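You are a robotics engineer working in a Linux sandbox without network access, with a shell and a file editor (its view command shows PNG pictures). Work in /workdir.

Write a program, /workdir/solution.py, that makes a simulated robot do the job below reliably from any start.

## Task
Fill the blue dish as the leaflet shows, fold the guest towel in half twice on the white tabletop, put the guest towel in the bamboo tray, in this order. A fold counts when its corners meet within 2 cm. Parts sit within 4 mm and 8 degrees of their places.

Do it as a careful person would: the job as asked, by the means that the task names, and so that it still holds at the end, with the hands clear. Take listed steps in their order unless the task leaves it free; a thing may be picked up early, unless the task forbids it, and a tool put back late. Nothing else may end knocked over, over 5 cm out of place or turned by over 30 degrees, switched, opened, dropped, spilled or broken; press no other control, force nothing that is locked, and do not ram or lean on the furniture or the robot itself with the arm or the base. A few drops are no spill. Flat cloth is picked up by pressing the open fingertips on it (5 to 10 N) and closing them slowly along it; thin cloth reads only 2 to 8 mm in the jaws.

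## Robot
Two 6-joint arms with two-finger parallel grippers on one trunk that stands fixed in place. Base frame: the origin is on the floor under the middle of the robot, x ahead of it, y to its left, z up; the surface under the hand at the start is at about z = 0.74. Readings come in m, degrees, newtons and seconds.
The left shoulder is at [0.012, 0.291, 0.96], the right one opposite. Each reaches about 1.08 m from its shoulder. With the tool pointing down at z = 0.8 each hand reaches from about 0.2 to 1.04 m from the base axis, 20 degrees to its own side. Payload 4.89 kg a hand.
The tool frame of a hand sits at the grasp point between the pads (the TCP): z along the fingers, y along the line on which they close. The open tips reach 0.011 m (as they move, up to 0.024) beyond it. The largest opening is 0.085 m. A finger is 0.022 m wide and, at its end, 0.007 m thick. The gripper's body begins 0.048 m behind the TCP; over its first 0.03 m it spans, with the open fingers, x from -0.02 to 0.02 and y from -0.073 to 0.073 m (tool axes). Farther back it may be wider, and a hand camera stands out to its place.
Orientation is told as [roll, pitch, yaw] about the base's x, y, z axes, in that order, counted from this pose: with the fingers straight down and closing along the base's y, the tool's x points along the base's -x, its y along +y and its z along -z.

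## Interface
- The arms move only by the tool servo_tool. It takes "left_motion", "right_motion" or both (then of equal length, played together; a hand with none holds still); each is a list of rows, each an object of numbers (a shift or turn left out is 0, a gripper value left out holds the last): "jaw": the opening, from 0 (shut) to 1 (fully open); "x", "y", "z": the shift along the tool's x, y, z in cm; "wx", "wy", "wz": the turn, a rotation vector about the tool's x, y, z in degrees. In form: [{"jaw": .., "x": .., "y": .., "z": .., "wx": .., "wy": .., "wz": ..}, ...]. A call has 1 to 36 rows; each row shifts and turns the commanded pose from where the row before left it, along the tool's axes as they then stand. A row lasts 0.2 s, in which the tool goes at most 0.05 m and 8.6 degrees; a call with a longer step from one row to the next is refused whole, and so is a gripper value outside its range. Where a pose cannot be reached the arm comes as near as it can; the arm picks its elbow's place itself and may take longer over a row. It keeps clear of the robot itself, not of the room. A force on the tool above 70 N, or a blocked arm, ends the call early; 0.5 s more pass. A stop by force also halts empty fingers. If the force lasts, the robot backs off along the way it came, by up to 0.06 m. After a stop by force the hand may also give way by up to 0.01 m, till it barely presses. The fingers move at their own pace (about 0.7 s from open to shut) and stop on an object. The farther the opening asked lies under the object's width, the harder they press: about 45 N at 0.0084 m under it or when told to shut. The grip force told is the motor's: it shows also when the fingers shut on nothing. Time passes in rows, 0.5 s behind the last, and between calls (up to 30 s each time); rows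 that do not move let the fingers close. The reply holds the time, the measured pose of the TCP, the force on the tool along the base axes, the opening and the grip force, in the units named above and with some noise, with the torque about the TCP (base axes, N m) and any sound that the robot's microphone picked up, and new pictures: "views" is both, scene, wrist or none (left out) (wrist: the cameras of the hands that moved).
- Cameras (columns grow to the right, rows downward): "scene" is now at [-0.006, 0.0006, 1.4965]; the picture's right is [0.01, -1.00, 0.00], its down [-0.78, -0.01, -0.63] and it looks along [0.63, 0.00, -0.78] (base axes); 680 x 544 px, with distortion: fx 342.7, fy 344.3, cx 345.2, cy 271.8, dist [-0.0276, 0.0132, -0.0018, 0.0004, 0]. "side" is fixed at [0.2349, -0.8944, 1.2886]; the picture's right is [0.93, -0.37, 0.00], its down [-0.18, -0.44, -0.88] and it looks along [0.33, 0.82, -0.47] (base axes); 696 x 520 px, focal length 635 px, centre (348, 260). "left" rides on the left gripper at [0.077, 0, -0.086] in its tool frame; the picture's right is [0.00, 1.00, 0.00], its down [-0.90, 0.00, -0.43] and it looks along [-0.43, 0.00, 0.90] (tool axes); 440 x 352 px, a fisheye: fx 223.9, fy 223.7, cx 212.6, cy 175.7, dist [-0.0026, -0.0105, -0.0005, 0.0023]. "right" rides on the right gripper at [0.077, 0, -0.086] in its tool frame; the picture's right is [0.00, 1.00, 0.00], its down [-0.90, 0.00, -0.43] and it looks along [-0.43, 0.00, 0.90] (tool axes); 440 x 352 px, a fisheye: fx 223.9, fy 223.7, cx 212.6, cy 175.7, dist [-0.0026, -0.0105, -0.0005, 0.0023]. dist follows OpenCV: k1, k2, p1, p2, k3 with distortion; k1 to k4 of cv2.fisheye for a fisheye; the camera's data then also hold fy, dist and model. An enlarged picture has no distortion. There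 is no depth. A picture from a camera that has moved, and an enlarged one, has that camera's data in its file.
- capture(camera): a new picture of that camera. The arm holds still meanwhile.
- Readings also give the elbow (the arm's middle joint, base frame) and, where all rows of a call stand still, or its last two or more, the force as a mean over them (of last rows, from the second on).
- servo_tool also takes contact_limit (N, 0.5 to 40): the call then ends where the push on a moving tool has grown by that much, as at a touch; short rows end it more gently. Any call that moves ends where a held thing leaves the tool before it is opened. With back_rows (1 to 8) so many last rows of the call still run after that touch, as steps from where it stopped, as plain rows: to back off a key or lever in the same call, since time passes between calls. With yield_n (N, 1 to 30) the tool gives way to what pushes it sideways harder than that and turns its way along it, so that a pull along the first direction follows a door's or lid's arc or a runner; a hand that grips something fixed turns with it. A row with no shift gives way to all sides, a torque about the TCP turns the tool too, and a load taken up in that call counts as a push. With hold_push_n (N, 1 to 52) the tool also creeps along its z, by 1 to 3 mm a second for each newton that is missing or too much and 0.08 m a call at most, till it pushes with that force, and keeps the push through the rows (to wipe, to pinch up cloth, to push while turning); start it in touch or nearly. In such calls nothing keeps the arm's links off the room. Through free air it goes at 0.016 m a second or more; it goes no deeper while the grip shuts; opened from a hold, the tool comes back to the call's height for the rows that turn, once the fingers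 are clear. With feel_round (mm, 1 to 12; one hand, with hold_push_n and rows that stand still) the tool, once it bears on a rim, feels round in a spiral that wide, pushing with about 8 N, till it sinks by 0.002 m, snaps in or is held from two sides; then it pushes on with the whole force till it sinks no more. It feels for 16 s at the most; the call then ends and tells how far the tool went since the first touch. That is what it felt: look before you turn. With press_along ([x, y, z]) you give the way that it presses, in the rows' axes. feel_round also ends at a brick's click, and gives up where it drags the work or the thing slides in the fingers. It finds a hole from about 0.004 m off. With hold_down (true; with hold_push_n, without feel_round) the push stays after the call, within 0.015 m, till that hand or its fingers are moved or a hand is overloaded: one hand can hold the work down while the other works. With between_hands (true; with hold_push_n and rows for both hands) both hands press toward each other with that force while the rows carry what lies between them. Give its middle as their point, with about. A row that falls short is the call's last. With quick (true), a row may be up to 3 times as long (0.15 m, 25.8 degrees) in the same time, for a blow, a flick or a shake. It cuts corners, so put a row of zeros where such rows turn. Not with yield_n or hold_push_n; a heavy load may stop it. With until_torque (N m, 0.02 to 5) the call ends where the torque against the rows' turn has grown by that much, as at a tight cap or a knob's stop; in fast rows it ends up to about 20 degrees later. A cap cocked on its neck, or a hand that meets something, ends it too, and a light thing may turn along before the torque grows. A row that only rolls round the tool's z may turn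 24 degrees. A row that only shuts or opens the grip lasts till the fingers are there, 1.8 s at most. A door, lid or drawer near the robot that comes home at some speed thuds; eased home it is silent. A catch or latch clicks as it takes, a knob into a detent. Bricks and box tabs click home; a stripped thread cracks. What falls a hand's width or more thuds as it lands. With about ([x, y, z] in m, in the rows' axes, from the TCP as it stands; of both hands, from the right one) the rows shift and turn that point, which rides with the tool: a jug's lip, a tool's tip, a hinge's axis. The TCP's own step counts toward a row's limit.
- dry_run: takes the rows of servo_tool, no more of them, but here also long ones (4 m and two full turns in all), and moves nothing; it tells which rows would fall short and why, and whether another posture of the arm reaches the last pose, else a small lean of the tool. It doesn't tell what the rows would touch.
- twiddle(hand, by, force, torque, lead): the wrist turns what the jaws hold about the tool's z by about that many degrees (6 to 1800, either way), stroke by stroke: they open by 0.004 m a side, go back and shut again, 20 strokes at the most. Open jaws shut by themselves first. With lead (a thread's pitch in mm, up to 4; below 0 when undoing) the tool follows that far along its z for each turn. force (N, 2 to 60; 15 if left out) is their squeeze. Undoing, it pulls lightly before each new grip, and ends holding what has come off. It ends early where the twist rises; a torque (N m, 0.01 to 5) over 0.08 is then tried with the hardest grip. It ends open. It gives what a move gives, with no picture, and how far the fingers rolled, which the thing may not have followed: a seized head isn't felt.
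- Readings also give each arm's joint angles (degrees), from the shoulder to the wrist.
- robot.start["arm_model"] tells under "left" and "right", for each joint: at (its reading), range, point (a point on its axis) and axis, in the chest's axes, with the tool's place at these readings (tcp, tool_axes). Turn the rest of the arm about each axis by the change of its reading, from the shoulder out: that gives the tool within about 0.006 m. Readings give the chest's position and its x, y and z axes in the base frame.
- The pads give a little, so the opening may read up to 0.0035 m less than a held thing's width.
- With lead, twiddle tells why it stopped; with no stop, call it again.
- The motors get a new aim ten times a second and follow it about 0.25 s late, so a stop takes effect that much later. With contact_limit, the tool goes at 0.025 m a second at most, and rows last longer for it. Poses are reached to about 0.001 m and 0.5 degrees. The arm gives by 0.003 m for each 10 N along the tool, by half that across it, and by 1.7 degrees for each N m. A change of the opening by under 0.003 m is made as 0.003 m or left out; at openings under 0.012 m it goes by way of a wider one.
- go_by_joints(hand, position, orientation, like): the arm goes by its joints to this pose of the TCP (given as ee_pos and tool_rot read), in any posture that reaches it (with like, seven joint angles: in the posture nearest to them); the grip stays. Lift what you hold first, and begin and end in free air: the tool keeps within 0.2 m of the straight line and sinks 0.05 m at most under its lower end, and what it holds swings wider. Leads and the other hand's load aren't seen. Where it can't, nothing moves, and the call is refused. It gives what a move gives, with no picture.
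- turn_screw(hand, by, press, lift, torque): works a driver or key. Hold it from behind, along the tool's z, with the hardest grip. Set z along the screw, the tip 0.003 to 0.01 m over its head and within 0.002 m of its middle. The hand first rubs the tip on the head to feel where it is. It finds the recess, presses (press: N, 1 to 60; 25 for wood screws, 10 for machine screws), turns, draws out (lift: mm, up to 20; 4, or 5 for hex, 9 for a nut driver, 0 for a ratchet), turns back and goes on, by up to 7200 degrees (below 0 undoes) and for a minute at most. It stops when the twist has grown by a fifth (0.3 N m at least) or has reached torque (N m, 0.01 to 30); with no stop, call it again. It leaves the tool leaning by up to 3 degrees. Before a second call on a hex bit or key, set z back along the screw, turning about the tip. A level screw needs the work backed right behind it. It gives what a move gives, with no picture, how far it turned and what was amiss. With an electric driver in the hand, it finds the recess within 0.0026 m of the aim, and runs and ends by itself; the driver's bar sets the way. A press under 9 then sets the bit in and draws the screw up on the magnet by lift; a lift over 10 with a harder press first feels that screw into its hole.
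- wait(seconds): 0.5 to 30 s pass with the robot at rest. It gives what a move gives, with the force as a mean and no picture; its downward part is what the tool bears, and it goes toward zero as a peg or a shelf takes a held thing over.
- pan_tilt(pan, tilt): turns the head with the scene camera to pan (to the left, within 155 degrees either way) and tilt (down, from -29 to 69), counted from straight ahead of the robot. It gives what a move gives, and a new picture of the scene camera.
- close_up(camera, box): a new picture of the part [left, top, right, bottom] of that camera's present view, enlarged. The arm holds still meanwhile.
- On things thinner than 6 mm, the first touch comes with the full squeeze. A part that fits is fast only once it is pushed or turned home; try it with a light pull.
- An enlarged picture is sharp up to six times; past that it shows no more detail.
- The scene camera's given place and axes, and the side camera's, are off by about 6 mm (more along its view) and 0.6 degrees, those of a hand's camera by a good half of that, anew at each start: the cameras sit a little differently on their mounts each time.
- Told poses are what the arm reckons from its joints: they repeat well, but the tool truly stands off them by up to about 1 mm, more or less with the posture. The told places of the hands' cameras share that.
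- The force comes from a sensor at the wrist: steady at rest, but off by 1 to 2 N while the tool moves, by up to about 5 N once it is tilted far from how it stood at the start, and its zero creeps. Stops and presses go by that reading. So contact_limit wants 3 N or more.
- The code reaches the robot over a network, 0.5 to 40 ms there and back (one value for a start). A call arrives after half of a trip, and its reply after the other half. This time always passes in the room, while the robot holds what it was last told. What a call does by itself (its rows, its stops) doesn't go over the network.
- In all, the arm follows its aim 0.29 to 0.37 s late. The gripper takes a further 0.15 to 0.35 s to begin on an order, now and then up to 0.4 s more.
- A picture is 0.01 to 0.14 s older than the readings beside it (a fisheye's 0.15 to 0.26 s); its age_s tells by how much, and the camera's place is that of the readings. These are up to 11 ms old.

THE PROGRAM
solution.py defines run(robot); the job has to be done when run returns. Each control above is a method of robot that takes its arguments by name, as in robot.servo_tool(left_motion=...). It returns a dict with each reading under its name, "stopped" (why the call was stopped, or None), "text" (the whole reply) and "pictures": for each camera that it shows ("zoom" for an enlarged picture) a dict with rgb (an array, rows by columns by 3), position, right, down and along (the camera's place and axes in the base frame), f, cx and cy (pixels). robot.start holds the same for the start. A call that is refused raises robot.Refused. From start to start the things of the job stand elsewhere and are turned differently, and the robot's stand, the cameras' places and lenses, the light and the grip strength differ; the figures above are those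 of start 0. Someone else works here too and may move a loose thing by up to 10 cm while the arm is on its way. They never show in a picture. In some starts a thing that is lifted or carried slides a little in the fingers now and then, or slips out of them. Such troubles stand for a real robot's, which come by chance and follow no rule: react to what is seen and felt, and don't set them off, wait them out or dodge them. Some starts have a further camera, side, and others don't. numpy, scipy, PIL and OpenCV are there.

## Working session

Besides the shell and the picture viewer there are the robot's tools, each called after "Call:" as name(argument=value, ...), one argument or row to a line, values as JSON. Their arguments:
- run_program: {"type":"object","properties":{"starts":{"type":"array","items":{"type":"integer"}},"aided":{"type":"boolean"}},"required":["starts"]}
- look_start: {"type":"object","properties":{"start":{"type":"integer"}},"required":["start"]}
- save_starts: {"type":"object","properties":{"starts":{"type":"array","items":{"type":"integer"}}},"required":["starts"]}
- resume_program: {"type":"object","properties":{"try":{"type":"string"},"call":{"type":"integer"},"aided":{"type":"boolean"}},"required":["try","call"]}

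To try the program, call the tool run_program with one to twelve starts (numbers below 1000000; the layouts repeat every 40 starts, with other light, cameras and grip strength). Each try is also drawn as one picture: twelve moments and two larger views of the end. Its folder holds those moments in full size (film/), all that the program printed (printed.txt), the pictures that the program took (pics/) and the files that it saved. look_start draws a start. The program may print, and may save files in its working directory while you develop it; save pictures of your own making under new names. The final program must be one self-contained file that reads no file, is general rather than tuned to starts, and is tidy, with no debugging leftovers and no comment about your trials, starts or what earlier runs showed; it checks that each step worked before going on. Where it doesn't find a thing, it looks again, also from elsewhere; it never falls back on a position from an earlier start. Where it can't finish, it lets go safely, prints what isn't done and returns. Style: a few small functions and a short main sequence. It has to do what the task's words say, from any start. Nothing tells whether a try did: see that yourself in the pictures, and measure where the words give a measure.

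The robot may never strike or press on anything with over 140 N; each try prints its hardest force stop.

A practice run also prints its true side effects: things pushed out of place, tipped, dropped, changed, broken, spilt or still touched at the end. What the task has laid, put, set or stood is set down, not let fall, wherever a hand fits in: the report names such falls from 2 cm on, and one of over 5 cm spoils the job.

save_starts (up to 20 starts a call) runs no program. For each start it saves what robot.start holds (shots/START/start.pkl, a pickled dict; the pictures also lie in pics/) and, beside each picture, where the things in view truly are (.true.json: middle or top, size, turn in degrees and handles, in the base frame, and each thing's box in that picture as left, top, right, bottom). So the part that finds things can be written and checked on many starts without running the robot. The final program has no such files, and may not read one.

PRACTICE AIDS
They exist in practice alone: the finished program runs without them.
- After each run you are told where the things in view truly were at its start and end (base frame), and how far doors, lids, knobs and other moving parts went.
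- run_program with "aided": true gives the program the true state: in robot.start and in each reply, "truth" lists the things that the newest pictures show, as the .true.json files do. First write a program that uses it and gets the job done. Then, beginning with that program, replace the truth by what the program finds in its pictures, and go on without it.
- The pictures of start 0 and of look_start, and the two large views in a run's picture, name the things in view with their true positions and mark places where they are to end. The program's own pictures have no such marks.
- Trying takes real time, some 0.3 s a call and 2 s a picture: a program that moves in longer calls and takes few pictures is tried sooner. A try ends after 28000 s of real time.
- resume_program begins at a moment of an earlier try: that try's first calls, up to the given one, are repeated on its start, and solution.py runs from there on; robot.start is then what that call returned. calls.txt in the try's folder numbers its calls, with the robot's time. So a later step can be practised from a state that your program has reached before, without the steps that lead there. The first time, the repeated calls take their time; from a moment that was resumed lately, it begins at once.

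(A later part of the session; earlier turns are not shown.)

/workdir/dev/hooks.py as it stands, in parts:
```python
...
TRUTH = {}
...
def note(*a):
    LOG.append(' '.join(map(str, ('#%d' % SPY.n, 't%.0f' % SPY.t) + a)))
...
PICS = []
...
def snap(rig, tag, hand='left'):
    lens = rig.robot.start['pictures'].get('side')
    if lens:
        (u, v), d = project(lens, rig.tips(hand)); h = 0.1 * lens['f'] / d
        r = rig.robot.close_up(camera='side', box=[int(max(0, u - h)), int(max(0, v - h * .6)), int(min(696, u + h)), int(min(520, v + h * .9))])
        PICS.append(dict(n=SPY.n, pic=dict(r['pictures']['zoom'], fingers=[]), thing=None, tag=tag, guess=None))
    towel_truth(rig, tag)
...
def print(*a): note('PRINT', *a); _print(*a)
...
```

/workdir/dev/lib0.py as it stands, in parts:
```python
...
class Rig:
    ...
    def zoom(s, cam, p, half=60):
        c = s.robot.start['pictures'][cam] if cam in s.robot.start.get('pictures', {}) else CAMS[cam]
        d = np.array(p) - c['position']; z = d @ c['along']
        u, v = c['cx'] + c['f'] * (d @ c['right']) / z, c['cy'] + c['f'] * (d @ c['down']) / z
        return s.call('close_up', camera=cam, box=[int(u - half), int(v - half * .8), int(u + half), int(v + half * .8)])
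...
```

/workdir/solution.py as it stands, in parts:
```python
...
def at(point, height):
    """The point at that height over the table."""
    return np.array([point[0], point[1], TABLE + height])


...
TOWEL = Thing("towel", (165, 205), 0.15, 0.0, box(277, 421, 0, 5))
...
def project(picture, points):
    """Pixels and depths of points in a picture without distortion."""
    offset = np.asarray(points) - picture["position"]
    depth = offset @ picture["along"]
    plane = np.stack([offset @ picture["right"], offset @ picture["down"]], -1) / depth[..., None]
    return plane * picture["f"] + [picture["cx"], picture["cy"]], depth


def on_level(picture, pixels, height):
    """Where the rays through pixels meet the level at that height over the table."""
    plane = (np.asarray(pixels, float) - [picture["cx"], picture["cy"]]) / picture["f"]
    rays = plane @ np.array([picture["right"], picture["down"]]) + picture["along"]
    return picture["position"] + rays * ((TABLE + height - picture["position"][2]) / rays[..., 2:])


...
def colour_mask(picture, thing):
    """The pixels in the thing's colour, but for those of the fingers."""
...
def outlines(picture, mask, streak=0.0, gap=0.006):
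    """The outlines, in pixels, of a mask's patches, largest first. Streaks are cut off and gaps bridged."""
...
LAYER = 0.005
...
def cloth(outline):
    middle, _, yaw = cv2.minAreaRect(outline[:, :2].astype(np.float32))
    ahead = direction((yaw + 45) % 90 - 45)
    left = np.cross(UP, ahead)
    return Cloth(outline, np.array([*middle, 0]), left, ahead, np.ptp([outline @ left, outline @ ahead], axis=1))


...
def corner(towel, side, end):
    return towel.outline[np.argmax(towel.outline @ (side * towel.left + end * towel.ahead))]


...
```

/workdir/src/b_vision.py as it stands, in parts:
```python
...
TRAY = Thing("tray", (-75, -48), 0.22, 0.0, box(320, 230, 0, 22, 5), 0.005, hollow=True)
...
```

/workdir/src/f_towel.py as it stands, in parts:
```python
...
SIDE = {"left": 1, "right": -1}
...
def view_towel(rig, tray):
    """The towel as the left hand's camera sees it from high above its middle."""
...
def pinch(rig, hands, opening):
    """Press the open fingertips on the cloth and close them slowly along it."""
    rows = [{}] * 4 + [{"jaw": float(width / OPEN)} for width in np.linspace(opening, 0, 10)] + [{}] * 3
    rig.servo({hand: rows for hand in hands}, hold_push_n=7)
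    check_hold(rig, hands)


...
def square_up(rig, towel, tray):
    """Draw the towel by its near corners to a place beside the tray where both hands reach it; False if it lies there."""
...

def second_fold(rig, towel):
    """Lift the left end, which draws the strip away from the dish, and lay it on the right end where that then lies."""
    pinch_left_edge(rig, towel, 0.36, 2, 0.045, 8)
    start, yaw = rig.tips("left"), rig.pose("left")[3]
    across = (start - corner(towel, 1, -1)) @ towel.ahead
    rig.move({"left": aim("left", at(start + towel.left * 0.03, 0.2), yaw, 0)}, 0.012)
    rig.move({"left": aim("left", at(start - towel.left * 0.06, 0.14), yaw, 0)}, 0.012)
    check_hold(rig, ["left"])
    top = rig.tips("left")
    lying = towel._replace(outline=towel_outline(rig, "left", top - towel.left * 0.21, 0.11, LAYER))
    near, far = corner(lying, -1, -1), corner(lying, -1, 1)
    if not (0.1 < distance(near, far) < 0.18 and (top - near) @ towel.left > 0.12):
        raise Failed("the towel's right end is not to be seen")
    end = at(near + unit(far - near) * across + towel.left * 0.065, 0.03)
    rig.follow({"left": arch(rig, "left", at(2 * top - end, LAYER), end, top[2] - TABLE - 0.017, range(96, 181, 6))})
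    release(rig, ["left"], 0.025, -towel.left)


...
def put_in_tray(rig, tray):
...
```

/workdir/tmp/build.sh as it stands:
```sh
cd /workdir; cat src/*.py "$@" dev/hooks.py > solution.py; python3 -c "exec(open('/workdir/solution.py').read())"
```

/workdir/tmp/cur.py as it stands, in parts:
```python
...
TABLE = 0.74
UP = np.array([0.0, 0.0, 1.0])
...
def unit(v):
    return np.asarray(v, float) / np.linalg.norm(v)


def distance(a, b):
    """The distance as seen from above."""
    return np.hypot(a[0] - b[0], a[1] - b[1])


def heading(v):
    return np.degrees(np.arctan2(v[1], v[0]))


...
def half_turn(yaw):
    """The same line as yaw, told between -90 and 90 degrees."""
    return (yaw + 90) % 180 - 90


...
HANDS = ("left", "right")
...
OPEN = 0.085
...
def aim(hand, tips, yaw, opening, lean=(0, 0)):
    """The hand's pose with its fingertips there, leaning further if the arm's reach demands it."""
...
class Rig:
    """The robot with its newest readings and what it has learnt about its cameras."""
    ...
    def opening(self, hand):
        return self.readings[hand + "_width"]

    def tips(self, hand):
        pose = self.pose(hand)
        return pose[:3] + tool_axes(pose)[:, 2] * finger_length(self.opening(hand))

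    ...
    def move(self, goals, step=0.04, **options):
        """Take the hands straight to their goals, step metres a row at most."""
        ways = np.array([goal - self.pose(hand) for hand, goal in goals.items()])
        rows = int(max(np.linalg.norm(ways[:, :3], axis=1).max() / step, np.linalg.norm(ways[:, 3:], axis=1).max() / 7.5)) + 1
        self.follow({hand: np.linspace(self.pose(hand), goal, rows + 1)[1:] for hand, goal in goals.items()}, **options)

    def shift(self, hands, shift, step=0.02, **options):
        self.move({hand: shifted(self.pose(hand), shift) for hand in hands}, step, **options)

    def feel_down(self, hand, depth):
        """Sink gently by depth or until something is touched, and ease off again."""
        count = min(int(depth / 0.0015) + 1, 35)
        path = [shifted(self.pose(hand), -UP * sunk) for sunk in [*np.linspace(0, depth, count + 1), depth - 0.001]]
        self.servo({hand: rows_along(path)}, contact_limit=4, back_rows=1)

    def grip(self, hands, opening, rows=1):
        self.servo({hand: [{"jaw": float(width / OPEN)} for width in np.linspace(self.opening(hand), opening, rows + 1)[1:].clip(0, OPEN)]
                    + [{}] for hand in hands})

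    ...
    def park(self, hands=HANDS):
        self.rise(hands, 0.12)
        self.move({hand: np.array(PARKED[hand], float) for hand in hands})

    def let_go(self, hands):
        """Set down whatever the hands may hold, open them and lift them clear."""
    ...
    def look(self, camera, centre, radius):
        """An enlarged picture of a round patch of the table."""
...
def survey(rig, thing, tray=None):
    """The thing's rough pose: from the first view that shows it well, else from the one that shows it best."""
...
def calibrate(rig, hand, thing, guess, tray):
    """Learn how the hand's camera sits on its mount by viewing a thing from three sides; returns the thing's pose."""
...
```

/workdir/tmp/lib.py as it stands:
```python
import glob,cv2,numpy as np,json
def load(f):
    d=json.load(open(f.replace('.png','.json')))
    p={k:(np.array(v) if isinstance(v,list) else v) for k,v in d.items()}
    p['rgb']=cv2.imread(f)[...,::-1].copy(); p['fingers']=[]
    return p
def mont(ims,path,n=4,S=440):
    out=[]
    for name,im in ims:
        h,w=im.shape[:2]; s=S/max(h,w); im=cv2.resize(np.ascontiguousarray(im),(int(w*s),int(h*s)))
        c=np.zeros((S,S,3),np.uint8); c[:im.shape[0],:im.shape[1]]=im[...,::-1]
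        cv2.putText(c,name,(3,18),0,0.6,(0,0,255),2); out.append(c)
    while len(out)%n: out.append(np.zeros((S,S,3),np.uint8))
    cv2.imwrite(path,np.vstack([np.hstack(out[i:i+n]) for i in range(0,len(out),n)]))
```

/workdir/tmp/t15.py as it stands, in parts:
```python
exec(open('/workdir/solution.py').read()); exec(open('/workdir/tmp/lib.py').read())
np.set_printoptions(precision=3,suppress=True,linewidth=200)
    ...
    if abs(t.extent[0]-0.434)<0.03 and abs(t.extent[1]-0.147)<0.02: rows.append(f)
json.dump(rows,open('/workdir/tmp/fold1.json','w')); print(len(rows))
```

View /workdir/tmp/m0.png

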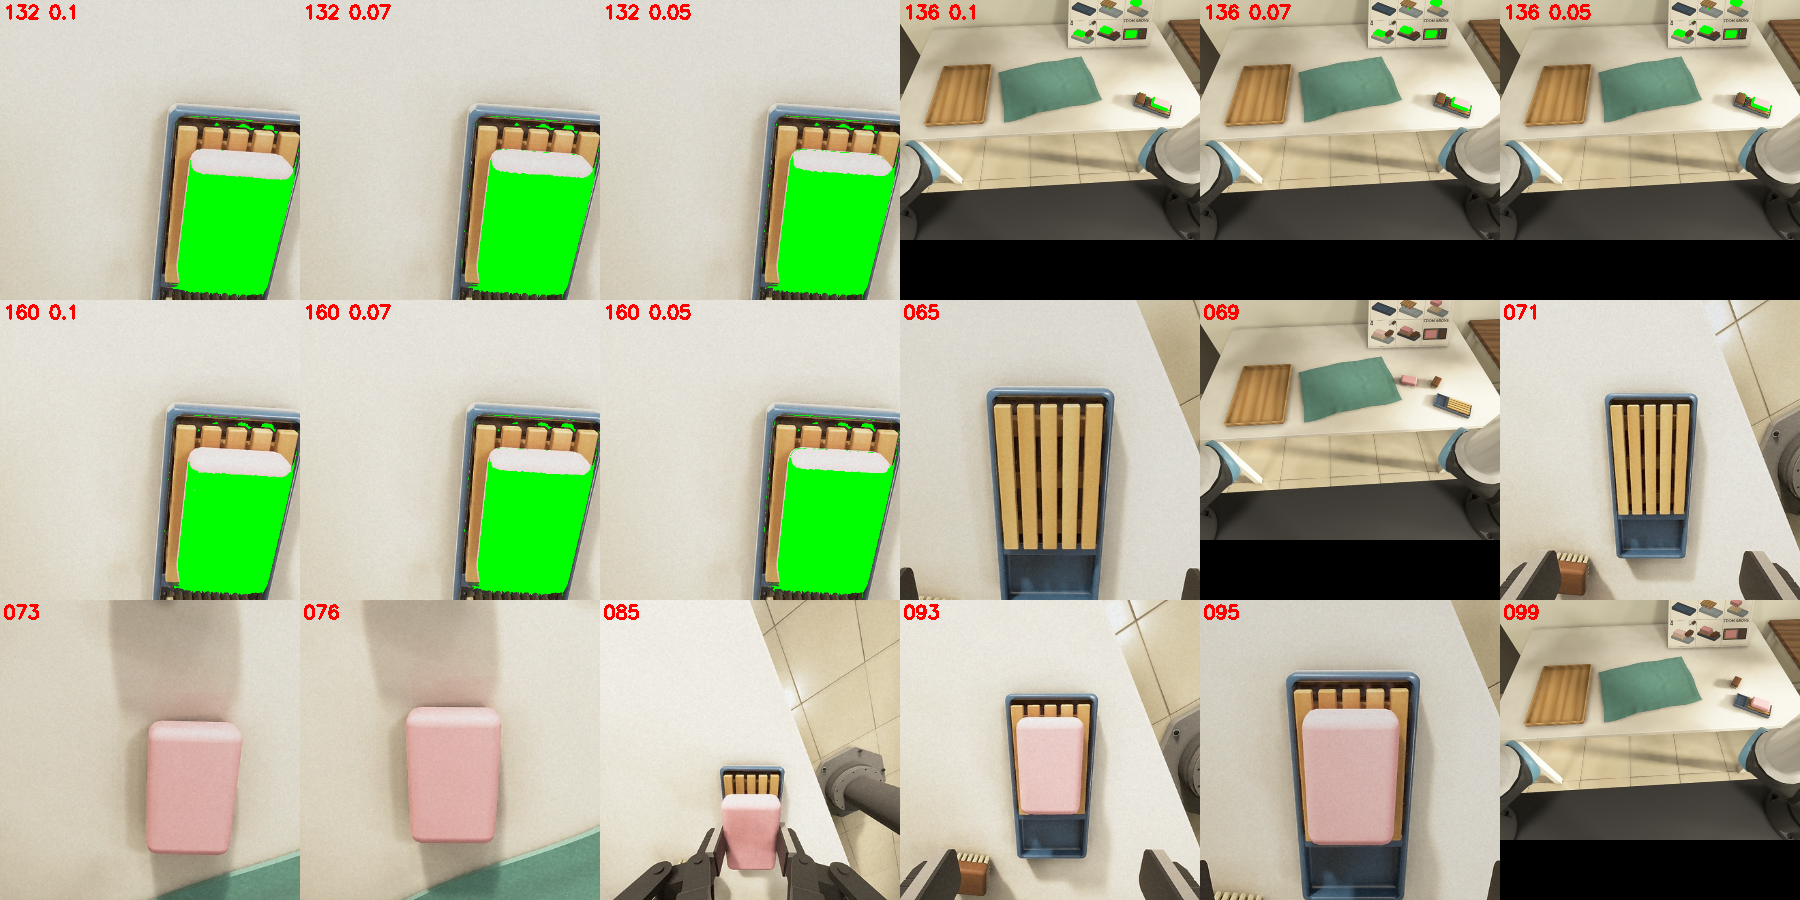

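```bash
cd /workdir && cat > tmp/t16.py <<'E'
exec(open('/workdir/solution.py').read()); exec(open('/workdir/tmp/lib.py').read())
res=[]
for f in json.load(open('/workdir/tmp/fold1.json')):
    p=load(f); t=cloth(on_level(p,outlines(p,colour_mask(p,TOWEL))[0],LAYER)*[1,1,0])
    for side in (1,-1):
        a,b=np.mgrid[-10:90,-10:90]/1000
        P=at(corner(t,side,-1),2*LAYER)+a[...,None]*t.ahead-side*b[...,None]*t.left
        g=cv2.remap(p['rgb'].astype(np.float32),project(p,P)[0].astype(np.float32),None,cv2.INTER_LINEAR)
        L=np.log(cv2.GaussianBlur(g.mean(-1),(0,0),1.5)+4); G=np.hypot(*np.gradient(L))
        res.append((np.percentile(G[32:70,32:70],97),f.split('/')[3].replace('start','')+' %d'%side,g))
res.sort(key=lambda r:-r[0])
print([(round(float(r[0]),4),r[1]) for r in res[:12]], res[len(res)//2][0])
mont([('%.3f '%r[0]+r[1],np.clip(r[2]*1.4,0,255).astype(np.uint8)) for r in res[:24]],'/workdir/tmp/m0.png',8,220)
E
python3 tmp/t16.py
```

```text
[(0.0649, '016_11 1'), (0.0361, '042_30 1'), (0.0302, '018_41 -1'), (0.0178, '042_213 -1'), (0.017, '024_129 -1'), (0.0167, '042_192 -1'), (0.0163, '016_19 -1'), (0.0159, '017_2 -1'), (0.0153, '017_8 -1'), (0.015, '031_22 -1'), (0.0148, '024_124 -1'), (0.0144, '032_38 -1')] 0.009854855
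```

View /workdir/tmp/m0.png

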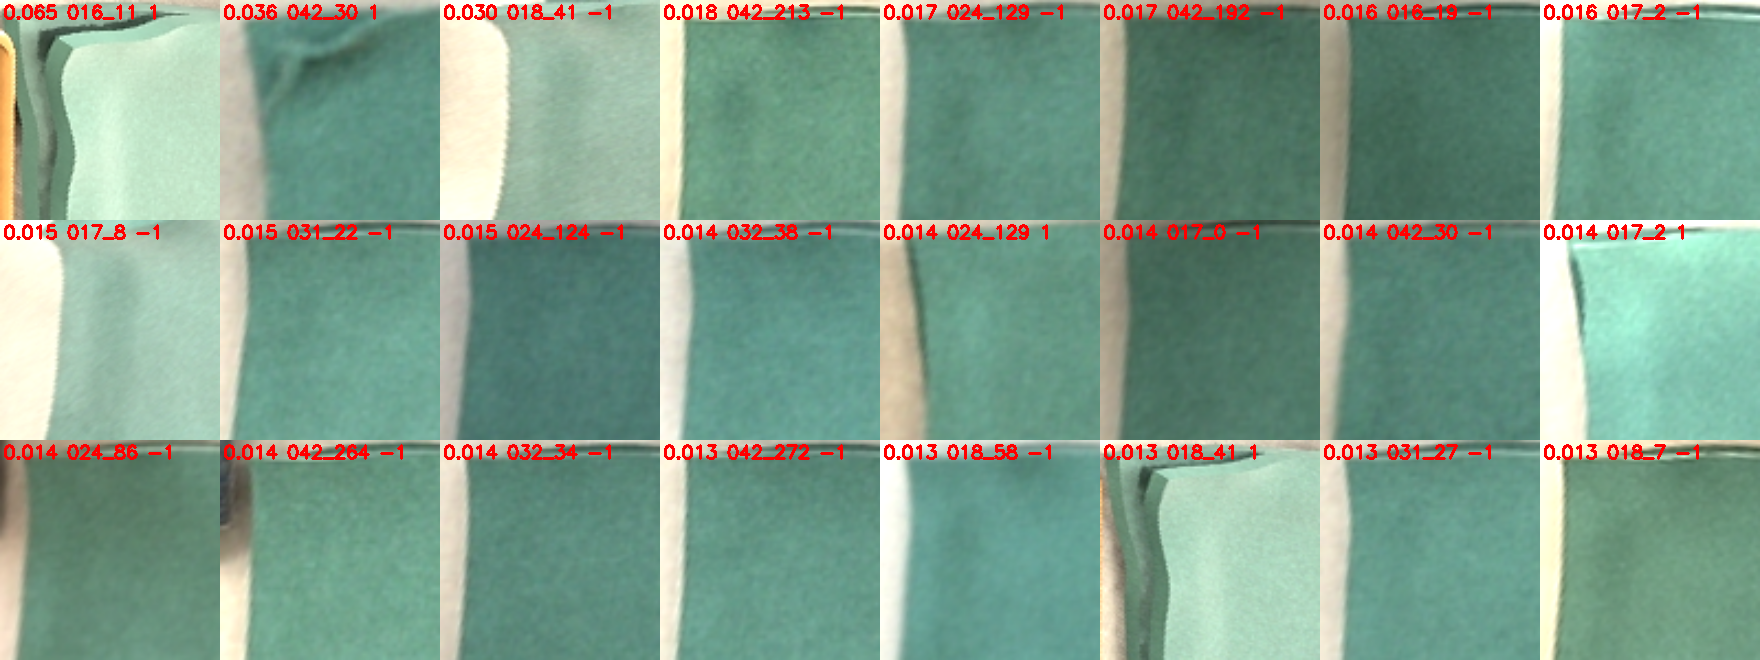

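```bash
cd /workdir && cat dev/m_brush.py | head -30; cat tmp/tv.py; python3 - <<'E'
p='/workdir/src/f_towel.py'; s=open(p).read()
s=s.replace('''def second_fold(rig, towel):''','''def is_rucked(rig, towel, side):
    """Whether an edge or a ridge shows where the upper layer should lie flat, just inside a near corner."""
    centre = at(corner(towel, side, -1), 2 * LAYER)
    picture = rig.look("left", centre, 0.11)
    ahead, inward = np.mgrid[18:62, 22:66, 0:1][:2] / 1000
    pixels = project(picture, centre + ahead * towel.ahead - side * inward * towel.left)[0]
    grey = cv2.remap(cv2.GaussianBlur(picture["rgb"].mean(-1), (0, 0), 1), pixels.astype(np.float32), None, cv2.INTER_LINEAR)
    return np.percentile(np.hypot(*np.gradient(np.log(cv2.GaussianBlur(grey, (0, 0), 1.5) + 4))), 97) > 0.028


def smooth_corner(rig, towel, side):
    """Stroke outward over a near corner with the shut fingers, low enough to lay down what stands up."""
    hand, outward = HANDS[side < 0], unit(side * towel.left - towel.ahead)
    end, yaw = corner(towel, side, -1), half_turn(heading(outward))
    rig.grip([hand], 0)
    rig.move({hand: aim(hand, at(end - outward * 0.1, 0.06), yaw, 0)})
    rig.feel_down(hand, 0.043)
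    rig.shift([hand], outward * 0.1, 0.006)
    rig.shift([hand], UP * 0.06)
    rig.grip([hand], OPEN)


def second_fold(rig, towel):''')
open(p,'w').write(s)
E
```

```text
def main(robot):
    robot.start = dict(robot.start, pictures={c: robot.capture(camera=c)['pictures'][c] for c in ('left', 'right', 'scene')})
    rig = Rig(robot)
    try:
        tray = survey(rig, TRAY)
        t = TRUTH['guest dish']; dish = Pose(*t['centre'][:2], t['yaw']); rig.mount_errors['right'] = np.array([2.273, 1.482, -0.69, -0.311, -0.032, -0.088] if dish.y > -0.26 else [1.953, 1.778, -6.574, -0.062, -0.037, -0.027])
        soap = np.array(TRUTH['guest soap']['centre'])
        if (soap - at(dish, 0)) @ direction(dish.yaw) > 0: dish = dish._replace(yaw=dish.yaw + 180)
        put_in_dish(rig, PARTS[2], dish, tray)
    except Failed as e: print('END', e)
    rig.let_go(['right']); rig.park()
"""tv.py RUN NVARIANTS tags.. : one line for each start, sorted by variant"""
import sys,glob,re
run,nv=sys.argv[1],int(sys.argv[2])
ds=sorted(glob.glob(f'/workdir/runs/{run}_start*'),key=lambda d:(int(d.split('start')[-1])%nv,int(d.split('start')[-1])))
for d in ds:
    L=open(d+'/log.txt').read().split('\n'); out=[d.split('start')[-1].rjust(2)]
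    out.append('w'+'/'.join(l.split(' w ')[1].split()[0] for l in L if 'pinch end' in l))
    for t in sys.argv[3:]:
        for l in [l for l in L if f'TOWEL {t} ' in l][-1:]:
            v=[[int(float(x)) for x in g.split()] for g in re.findall(r'\[([-\d\. ]+)\]',l)]
            if '3-0' in l: out.append(f'{t} {v[2][0]},{v[2][1]} {v[3][0]},{v[3][1]}')
            else: out.append(f"{t} "+' '.join(f'{a[0]},{a[1]}' for a in v[1:4])+f" z{v[0][2]-740}+{v[3][2]} S{l.split('spread ')[1].split()[0]}")
    out+=[l for l in L if 'PRINT' in l or ('stop' in l and 'as was asked' not in l)]
    print(' | '.join(out))
```

```bash
cd /workdir && python3 - <<'E'
p='/workdir/src/f_towel.py'; s=open(p).read()
s=s.replace('''def is_rucked(rig, towel, side):
    """Whether an edge or a ridge shows where the upper layer should lie flat, just inside a near corner."""''','''def ruck(rig, towel, side):
    """How sharply the shade changes, per millimetre, just inside a near corner, where the upper layer should lie flat."""''').replace(", 97) > 0.028",", 97)")
open(p,'w').write(s)
E
cat > dev/m_ruck.py <<'E'
def show(rig, tray, tag):
    towel = view_towel(rig, tray)
    values = {}
    for side in (1, -1):
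        values[side] = ruck(rig, towel, side)
        PICS.append(dict(n=SPY.n, pic=LAST[0], thing=None, tag=f'{tag} {side} {values[side]:.3f}', guess=None))
    note('RUCK', tag, '%.3f %.3f' % (values[1], values[-1]))
    return towel, values
LAST = [None]
_look = Rig.look
def look(self, *a):
    LAST[0] = _look(self, *a); return LAST[0]
Rig.look = look
def main(robot):
    robot.start = dict(robot.start, pictures={c: robot.capture(camera=c)['pictures'][c] for c in ('left', 'right', 'scene', 'side')})
    rig = Rig(robot)
    try:
        tray = survey(rig, TRAY)
        tray = calibrate(rig, "left", TRAY, tray, tray)
        towel, v = show(rig, tray, 'before')
        for k in range(2):
            for side in (1, -1):
                smooth_corner(rig, towel, side)
            towel, v = show(rig, tray, f'after{k}')
        second_fold(rig, towel)
        put_in_tray(rig, tray)
    except Failed as e: print('END', e)
    rig.let_go(HANDS); rig.park()
E
cat > tmp/tags.py <<'E'
import sys,pickle
exec(open('/workdir/tmp/lib.py').read())
ims=[]
for d in sorted(glob.glob(f'/workdir/runs/{sys.argv[1]}_*')):
    for p in pickle.load(open(d+'/pics.pkl','rb')):
        if p.get('tag') and any(p['tag'].startswith(t) for t in sys.argv[4:]): ims.append((d.split('start')[-1]+' '+p['tag'],p['pic']['rgb']))
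mont(ims,'/workdir/tmp/m0.png',int(sys.argv[2]),int(sys.argv[3]))
E
sh tmp/build.sh dev/m_ruck.py
```

```text
(no output)
```

Call:
resume_program(
  try="042_start30",
  call=139,
  aided=true,
)

```text
start 30: the program ran to its end; ended at 454 s after 95 calls; force stops 0; side effects: guest tray was pushed out of place; picture: runs/043_start30/film.png
truly, at the start (base frame, m): guest dish middle [0.611, -0.289, 0.748], turned 53.0 degrees; slatted drainer middle [0.743, -0.172, 0.748], turned -81.0 degrees; guest soap middle [0.838, -0.215, 0.751], turned 20.0 degrees; guest nailbrush middle [0.733, -0.35, 0.754], turned 156.0 degrees; guest towel middle [0.757, 0.11, 0.743], its own corners [[0.576, 0.297, 0.743], [0.656, -0.116, 0.743], [0.929, -0.074, 0.743], [0.849, 0.339, 0.743]], 100% lying open; white tabletop top [0.87, 0.1, 0.74], turned -90.0 degrees; bamboo tray top [0.73, 0.485, 0.745], turned -90.0 degrees; bamboo tray middle [0.73, 0.485, 0.751], turned -90.0 degrees; leaflet middle [1.057, -0.153, 0.873], turned -96.0 degrees
truly, at the end (base frame, m): guest dish middle [0.611, -0.289, 0.748], turned 53.0 degrees; slatted drainer middle [0.597, -0.307, 0.753], turned 54.0 degrees; guest soap middle [0.598, -0.306, 0.773], turned 53.0 degrees; guest nailbrush middle [0.64, -0.25, 0.759], turned -127.0 degrees; guest towel middle [0.594, 0.151, 0.751], its own corners [[0.513, 0.222, 0.743], [0.563, 0.023, 0.743], [0.558, 0.028, 0.753], [0.597, 0.048, 0.765]], 31% lying open; white tabletop top [0.87, 0.1, 0.74], turned -90.0 degrees; bamboo tray top [0.683, 0.23, 0.76], turned -70.0 degrees
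END the towel lies neither flat nor neatly folded
```

```bash
cd /workdir && cut -c1-200 runs/043_start30/log.txt; python3 tmp/tags.py 043 5 360 fold before after tray
```

```text
#8 t265   see tray tilt0 err(-6.7 5.5 89.8 l0.0) m0.87 l0.0
#10 t269   see tray tilt0 err(4.0 6.0 -89.9 l0.0) m0.88 l0.0
#12 t274   see tray tilt0 err(-7.3 -5.0 89.4 l0.0) m0.82 l0.0
#14 t277   see tray tilt0 err(-0.3 -0.3 89.8 l0.0) m0.98 l0.0
#18 t284 extent [0.435 0.147] folds 1 in tray False
#19 t284 TOWEL fold1 C0 [581. 340. 744.] C1 [575. -81. 743.] 3-0 [-39.  10.  20.] 2-1 [-1.  1. 11.] top 0.768
#21 t284 RUCK before 0.045 0.010
#24 t295   felt 42.5 of 43.0, tips 18.1 [-0.4, 0.1, -0.5]
#30 t316   felt 42.4 of 43.0, tips 17.5 [-0.1, 0.1, 0.2]
#39 t333 extent [0.431 0.154] folds 1 in tray False
#40 t333 TOWEL fold1 C0 [541. 371. 743.] C1 [566. -16. 743.] 3-0 [-14.  44.  24.] 2-1 [ 2.  0. 10.] top 0.781
#42 t333 RUCK after0 0.041 0.009
#45 t345   felt 42.8 of 43.0, tips 16.9 [0.3, -0.2, 1.2]
#51 t366   felt 42.0 of 43.0, tips 15.8 [0.1, 0.1, -0.2]
#60 t384 extent [0.428 0.154] folds 1 in tray False
#61 t384 TOWEL fold1 C0 [541. 370. 743.] C1 [566. -16. 743.] 3-0 [-10.  41.  22.] 2-1 [ 2.  0. 10.] top 0.784
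#63 t384 RUCK after1 0.044 0.010
#67 t392   corner shift left 1 -1 [-2.628 -0.147  0.   ]
#67 t392 pinch begin
#68 t406 pinch end R [ 0.42 -0.62  1.1 ] w 10.8 85.2
#80 t433   see tray none
#84 t439   see tray tilt5 err(-15.2 2.3 87.8 l0.0) m0.43 l0.0
#86 t440   see tray tilt5 err(-10.0 0.9 87.8 l0.0) m0.53 l0.0
#90 t448 extent [0.128 0.265] folds 9 in tray False
#91 t448 TOWEL fold9 C1 [563.  23. 743.] [ 6. -4. 10.] [21. 37. 22.] [203. -28.   0.] spread 205.2 3d 205.2 top 0.771 0.31 [0.594, 0.151, 0.751] dir 96
#91 t448 PRINT END the towel lies neither flat nor neatly folded
```

View /workdir/tmp/m0.png

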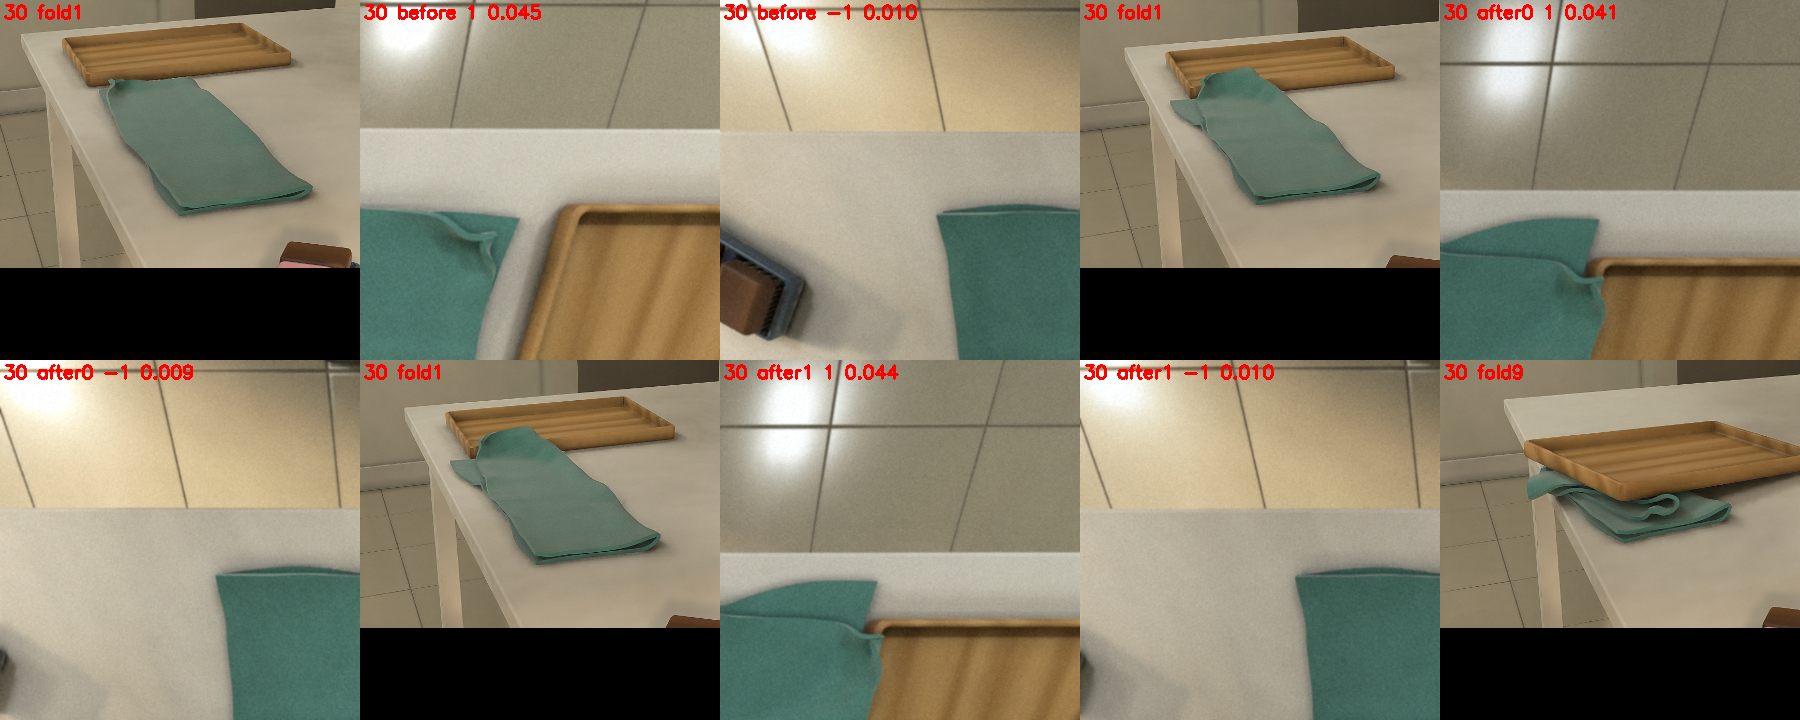

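View /workdir/runs/043_start30/film.png

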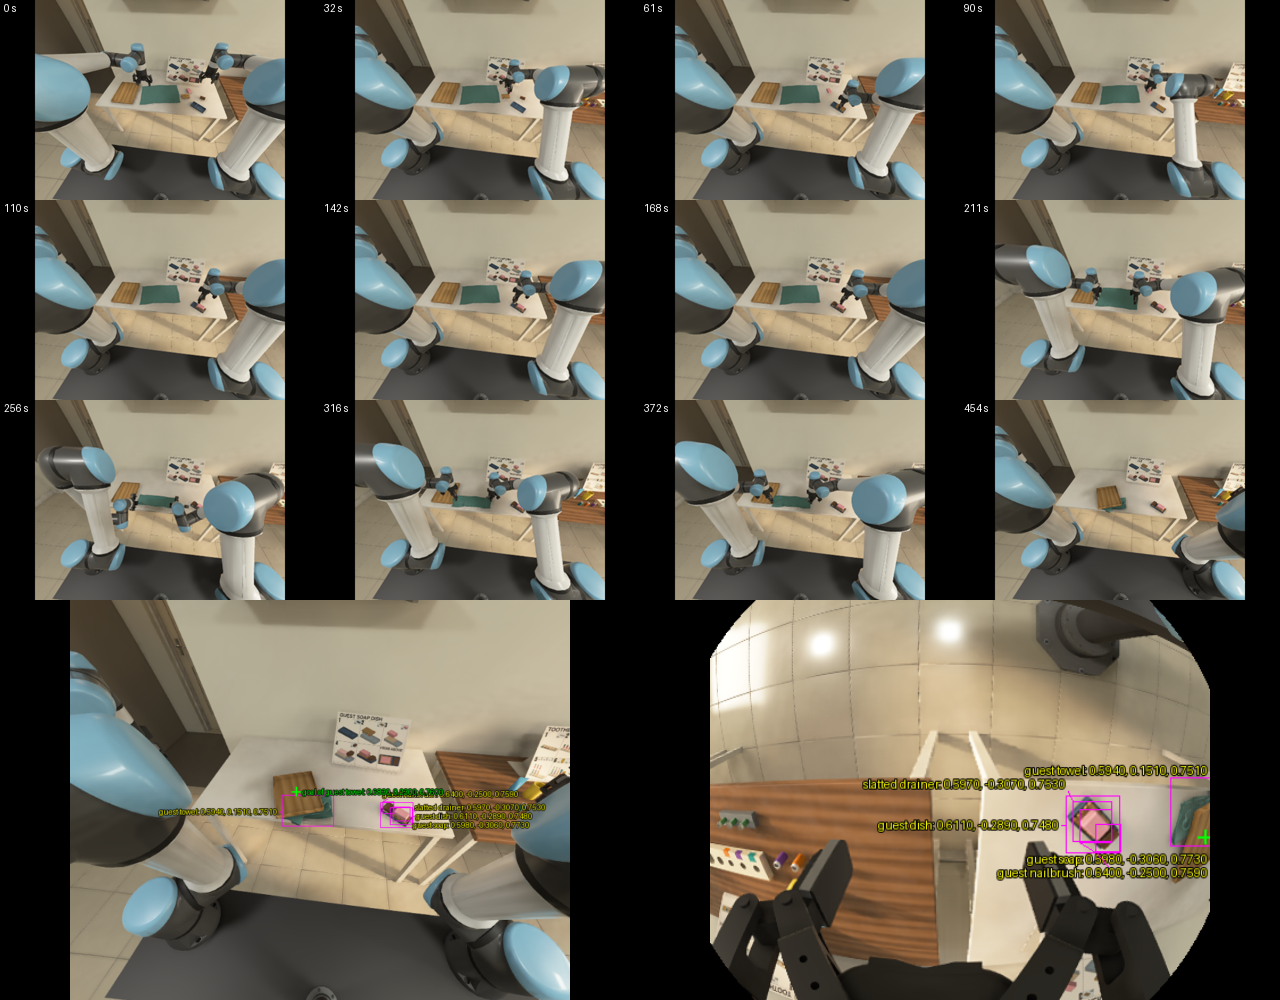

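```bash
cd /workdir && sed -n 118,140p runs/042_start30/calls.txt | tr '\n' ';'; cat > dev/m_ruck2.py <<'E'
def hand_shots(rig, tag):
    for hand in HANDS:
        PICS.append(dict(n=SPY.n, pic=rig.look(hand, rig.tips(hand), 0.045), thing=None, tag=f'{tag} {hand}', guess=None))
    snap(rig, tag + ' side')
    note(tag, 'w', rig.opening('left') * 1000, rig.opening('right') * 1000, (rig.tips('left') - [0, 0, TABLE]) * 1000, rig.readings['left_force'], rig.readings['left_gripper_force'])
def main(robot):
    robot.start = dict(robot.start, pictures={c: robot.capture(camera=c)['pictures'][c] for c in ('left', 'right', 'scene', 'side')})
    rig = Rig(robot)
    hand_shots(rig, 'x pinched')
    rig.shift(HANDS, UP * 0.04, 0.01)
    hand_shots(rig, 'x lifted')
    rig.shift(HANDS, -UP * 0.025, 0.01)
    rig.grip(HANDS, 0.021)
    hand_shots(rig, 'x opened')
    rig.grip(HANDS, 0.06)
    rig.shift(HANDS, UP * 0.03, 0.01)
    hand_shots(rig, 'x left')
E
sh tmp/build.sh dev/m_ruck2.py
```

```text
118 214.2 s servo_tool;119 215.7 s servo_tool;120 219.9 s servo_tool;121 219.9 s close_up;122 223.8 s servo_tool;123 223.8 s close_up;124 228.8 s servo_tool;125 230.5 s servo_tool;126 234.1 s servo_tool;127 234.1 s close_up;128 234.2 s close_up;129 242.5 s servo_tool;130 245.3 s servo_tool;131 245.3 s close_up;132 245.4 s close_up;133 248.3 s servo_tool;134 249.7 s servo_tool;135 252.3 s servo_tool;136 254.0 s servo_tool;137 255.8 s servo_tool;138 257.1 s servo_tool;139 258.3 s servo_tool;140 262.4 s servo_tool;
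```

Call:
resume_program(
  try="042_start30",
  call=129,
  aided=true,
)

```text
start 30: the program ran to its end; ended at 251 s after 21 calls; force stops 0; side effects: none; picture: runs/044_start30/film.png
truly, at the start (base frame, m): guest dish middle [0.611, -0.289, 0.748], turned 53.0 degrees; slatted drainer middle [0.743, -0.172, 0.748], turned -81.0 degrees; guest soap middle [0.838, -0.215, 0.751], turned 20.0 degrees; guest nailbrush middle [0.733, -0.35, 0.754], turned 156.0 degrees; guest towel middle [0.757, 0.11, 0.743], its own corners [[0.576, 0.297, 0.743], [0.656, -0.116, 0.743], [0.929, -0.074, 0.743], [0.849, 0.339, 0.743]], 100% lying open; white tabletop top [0.87, 0.1, 0.74], turned -90.0 degrees; bamboo tray top [0.73, 0.485, 0.745], turned -90.0 degrees; bamboo tray middle [0.73, 0.485, 0.751], turned -90.0 degrees; leaflet middle [1.057, -0.153, 0.873], turned -96.0 degrees
truly, at the end (base frame, m): guest dish middle [0.611, -0.289, 0.748], turned 53.0 degrees; slatted drainer middle [0.597, -0.307, 0.753], turned 54.0 degrees; guest soap middle [0.598, -0.306, 0.773], turned 53.0 degrees; guest nailbrush middle [0.64, -0.25, 0.759], turned -127.0 degrees; guest towel middle [0.72, 0.122, 0.743], its own corners [[0.584, 0.341, 0.743], [0.581, -0.08, 0.743], [0.854, -0.083, 0.743], [0.84, 0.302, 0.749]], 100% lying open; white tabletop top [0.87, 0.1, 0.74], turned -90.0 degrees; bamboo tray top [0.73, 0.485, 0.745], turned -90.0 degrees; bamboo tray middle [0.73, 0.485, 0.751], turned -90.0 degrees; leaflet middle [1.057, -0.153, 0.873], turned -96.0 degrees
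```

```bash
cd /workdir && cut -c1-200 runs/044_start30/log.txt; python3 tmp/tags.py 044 6 300 x; python3 - <<'E'
exec(open('/workdir/tmp/lib.py').read())
a=cv2.imread('/workdir/tmp/m0.png')
fs=sorted(glob.glob('/workdir/runs/042_start30/pics/*zoom.png'))[-19:-15]
mont([(f.split('/')[-1][:3],load(f)['rgb']) for f in fs],'/workdir/tmp/m1.png',6,300)
cv2.imwrite('/workdir/tmp/m0.png',np.vstack([cv2.imread('/workdir/tmp/m1.png'),a]))
E
```

```text
#7 t0 TOWEL x pinched side C0 [576. 339. 743.] C1 [577. -82. 743.] 3-0 [-21. 246.  12.] 2-1 [ -6. 241.   1.] top 0.759
#7 t0 x pinched w 4.8 4.5 [820.983 299.34    4.304] [-1.7, 0.7, 7.6] 24.9
#11 t245 TOWEL x lifted side C0 [583. 341. 743.] C1 [581. -80. 743.] 3-0 [-21. 238.  48.] 2-1 [ -6. 237.  36.] top 0.795
#11 t245 x lifted w 4.8 4.5 [819.841 299.699  40.704] [-1.4, -0.4, -0.2] 25.0
#16 t248 TOWEL x opened side C0 [584. 341. 743.] C1 [581. -80. 743.] 3-0 [-26. 245.  20.] 2-1 [ -0. 243.  13.] top 0.772
#16 t248 x opened w 20.7 21.6 [820.584 299.699  15.663] [-0.5, 0.4, 0.6] 0.0
#21 t251 TOWEL x left side C0 [584. 341. 743.] C1 [581. -80. 743.] 3-0 [-37. 256.   6.] 2-1 [ -1. 273.   0.] top 0.752
#21 t251 x left w 60.0 60.3 [820.565 299.699  51.233] [-0.4, 0.4, 0.4] 0.1
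```

View /workdir/tmp/m0.png

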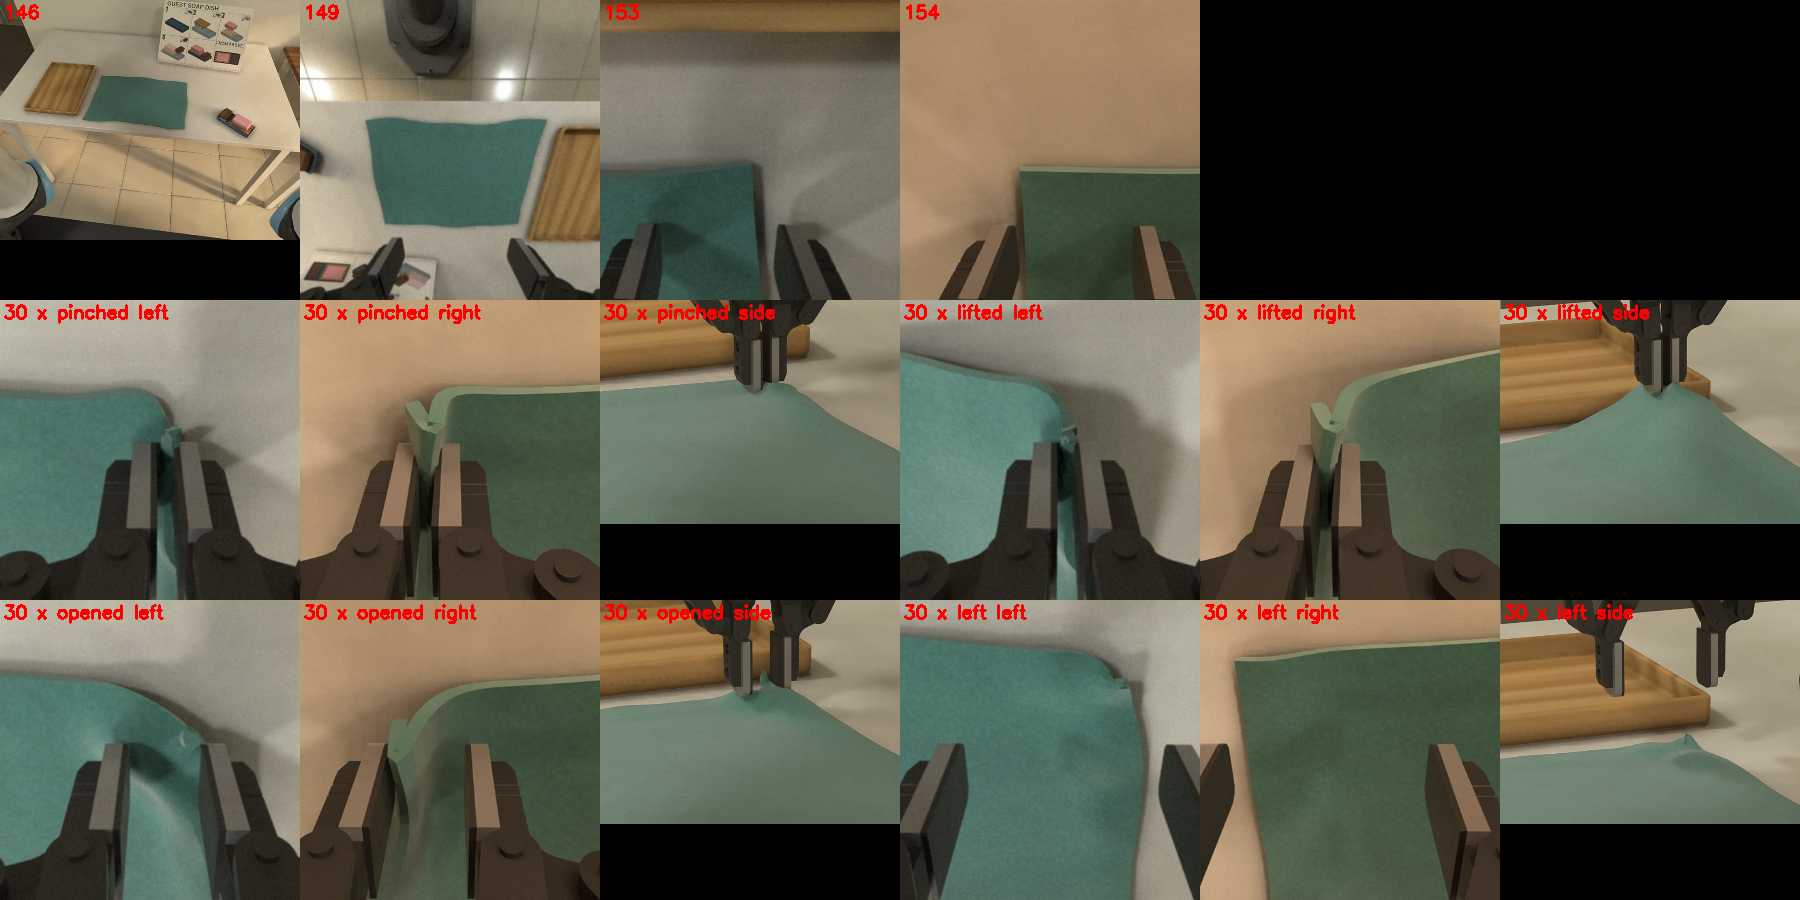

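```bash
cd /workdir && python3 - <<'E'
p='/workdir/src/f_towel.py'; s=open(p).read()
a=s.index('def smooth_corner'); b=s.index('def second_fold')
open(p,'w').write(s[:a]+s[b:])
E
cat > dev/m_pinch.py <<'E'
KEYS = {(1, -1): 0, (-1, -1): 1, (-1, 1): 2, (1, 1): 3}
CYCLES = 40
def draw(rng):
    return rng.uniform(0.006, 0.026), rng.uniform(0.014, 0.044)
def true_corners(rig):
    rig.look('left', rig.tips('left'), 0.06)
    return np.array(TRUTH['guest towel']['own_corners'])
def main(robot):
    import json
    rng = np.random.default_rng(VARIANT)
    rig = Rig(robot); out = []
    try:
        tray = survey(rig, TRAY)
        tray = calibrate(rig, "left", TRAY, tray, tray)
        square_up(rig, view_towel(rig, tray), tray)
        view_towel(rig, tray)
        C = np.array(TRUTH['guest towel']['own_corners']); dead = set()
        for k in range(CYCLES):
            end = 1 if k % 2 == 0 else -1
            left = unit((C[0] + C[3] - C[1] - C[2]) * [1, 1, 0]); ahead = np.cross(left, UP)
            if abs(heading(ahead)) > 15 or max(C[:, 1]) > tray.y - 0.12 or min(C[:, 0]) < tray.x - 0.21: note('drifted'); break
            par = {h: draw(rng) for h in HANDS}
            spots = {h: C[KEYS[s, end]] - end * ahead * par[h][0] - s * left * par[h][1] for h, s in SIDE.items()}
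            rig.move({h: aim(h, at(spots[h], 0.04), heading(-s * left), 0.04) for h, s in SIDE.items()})
            rig.grip(HANDS, 0.04)
            rig.move({h: aim(h, at(spots[h], LAYER + 0.003), heading(-s * left), 0.04) for h, s in SIDE.items()}, 0.005, contact_limit=10)
            with suppress(Failed): pinch(rig, HANDS, 0.04)
            P = true_corners(rig); w = {h: rig.opening(h) for h in HANDS}; tips = {h: rig.tips(h) for h in HANDS}
            rig.grip(HANDS, 0.05); rig.shift(HANDS, UP * 0.04)
            before, C = C, true_corners(rig)
            for h, s in SIDE.items():
                i = KEYS[s, end]; j = KEYS[-s, end]; n = KEYS[s, -end]
                if i in dead: continue
                bad = C[i, 2] > 0.7455 or distance(C[i], C[n]) < 0.268
                o = P[i] - tips[h]
                out.append(dict(k=k, i=i, a=par[h][0], s=par[h][1], w=w[h], o=[end * o @ ahead, s * o @ left, P[i, 2] - TABLE], z=C[i, 2], long=distance(C[i], C[j]), short=distance(C[i], C[n]), bad=bool(bad)))
                if bad: dead.add(i)
            if len(dead) >= 3: break
    except Failed as e: print('END', e)
    finally: json.dump(out, open('pinch.json', 'w')); PICS.clear()
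    print(len(out), 'pinches', sum(o['bad'] for o in out), 'bad')
E
sh tmp/build.sh dev/m_pinch.py
```

```text
(no output)
```

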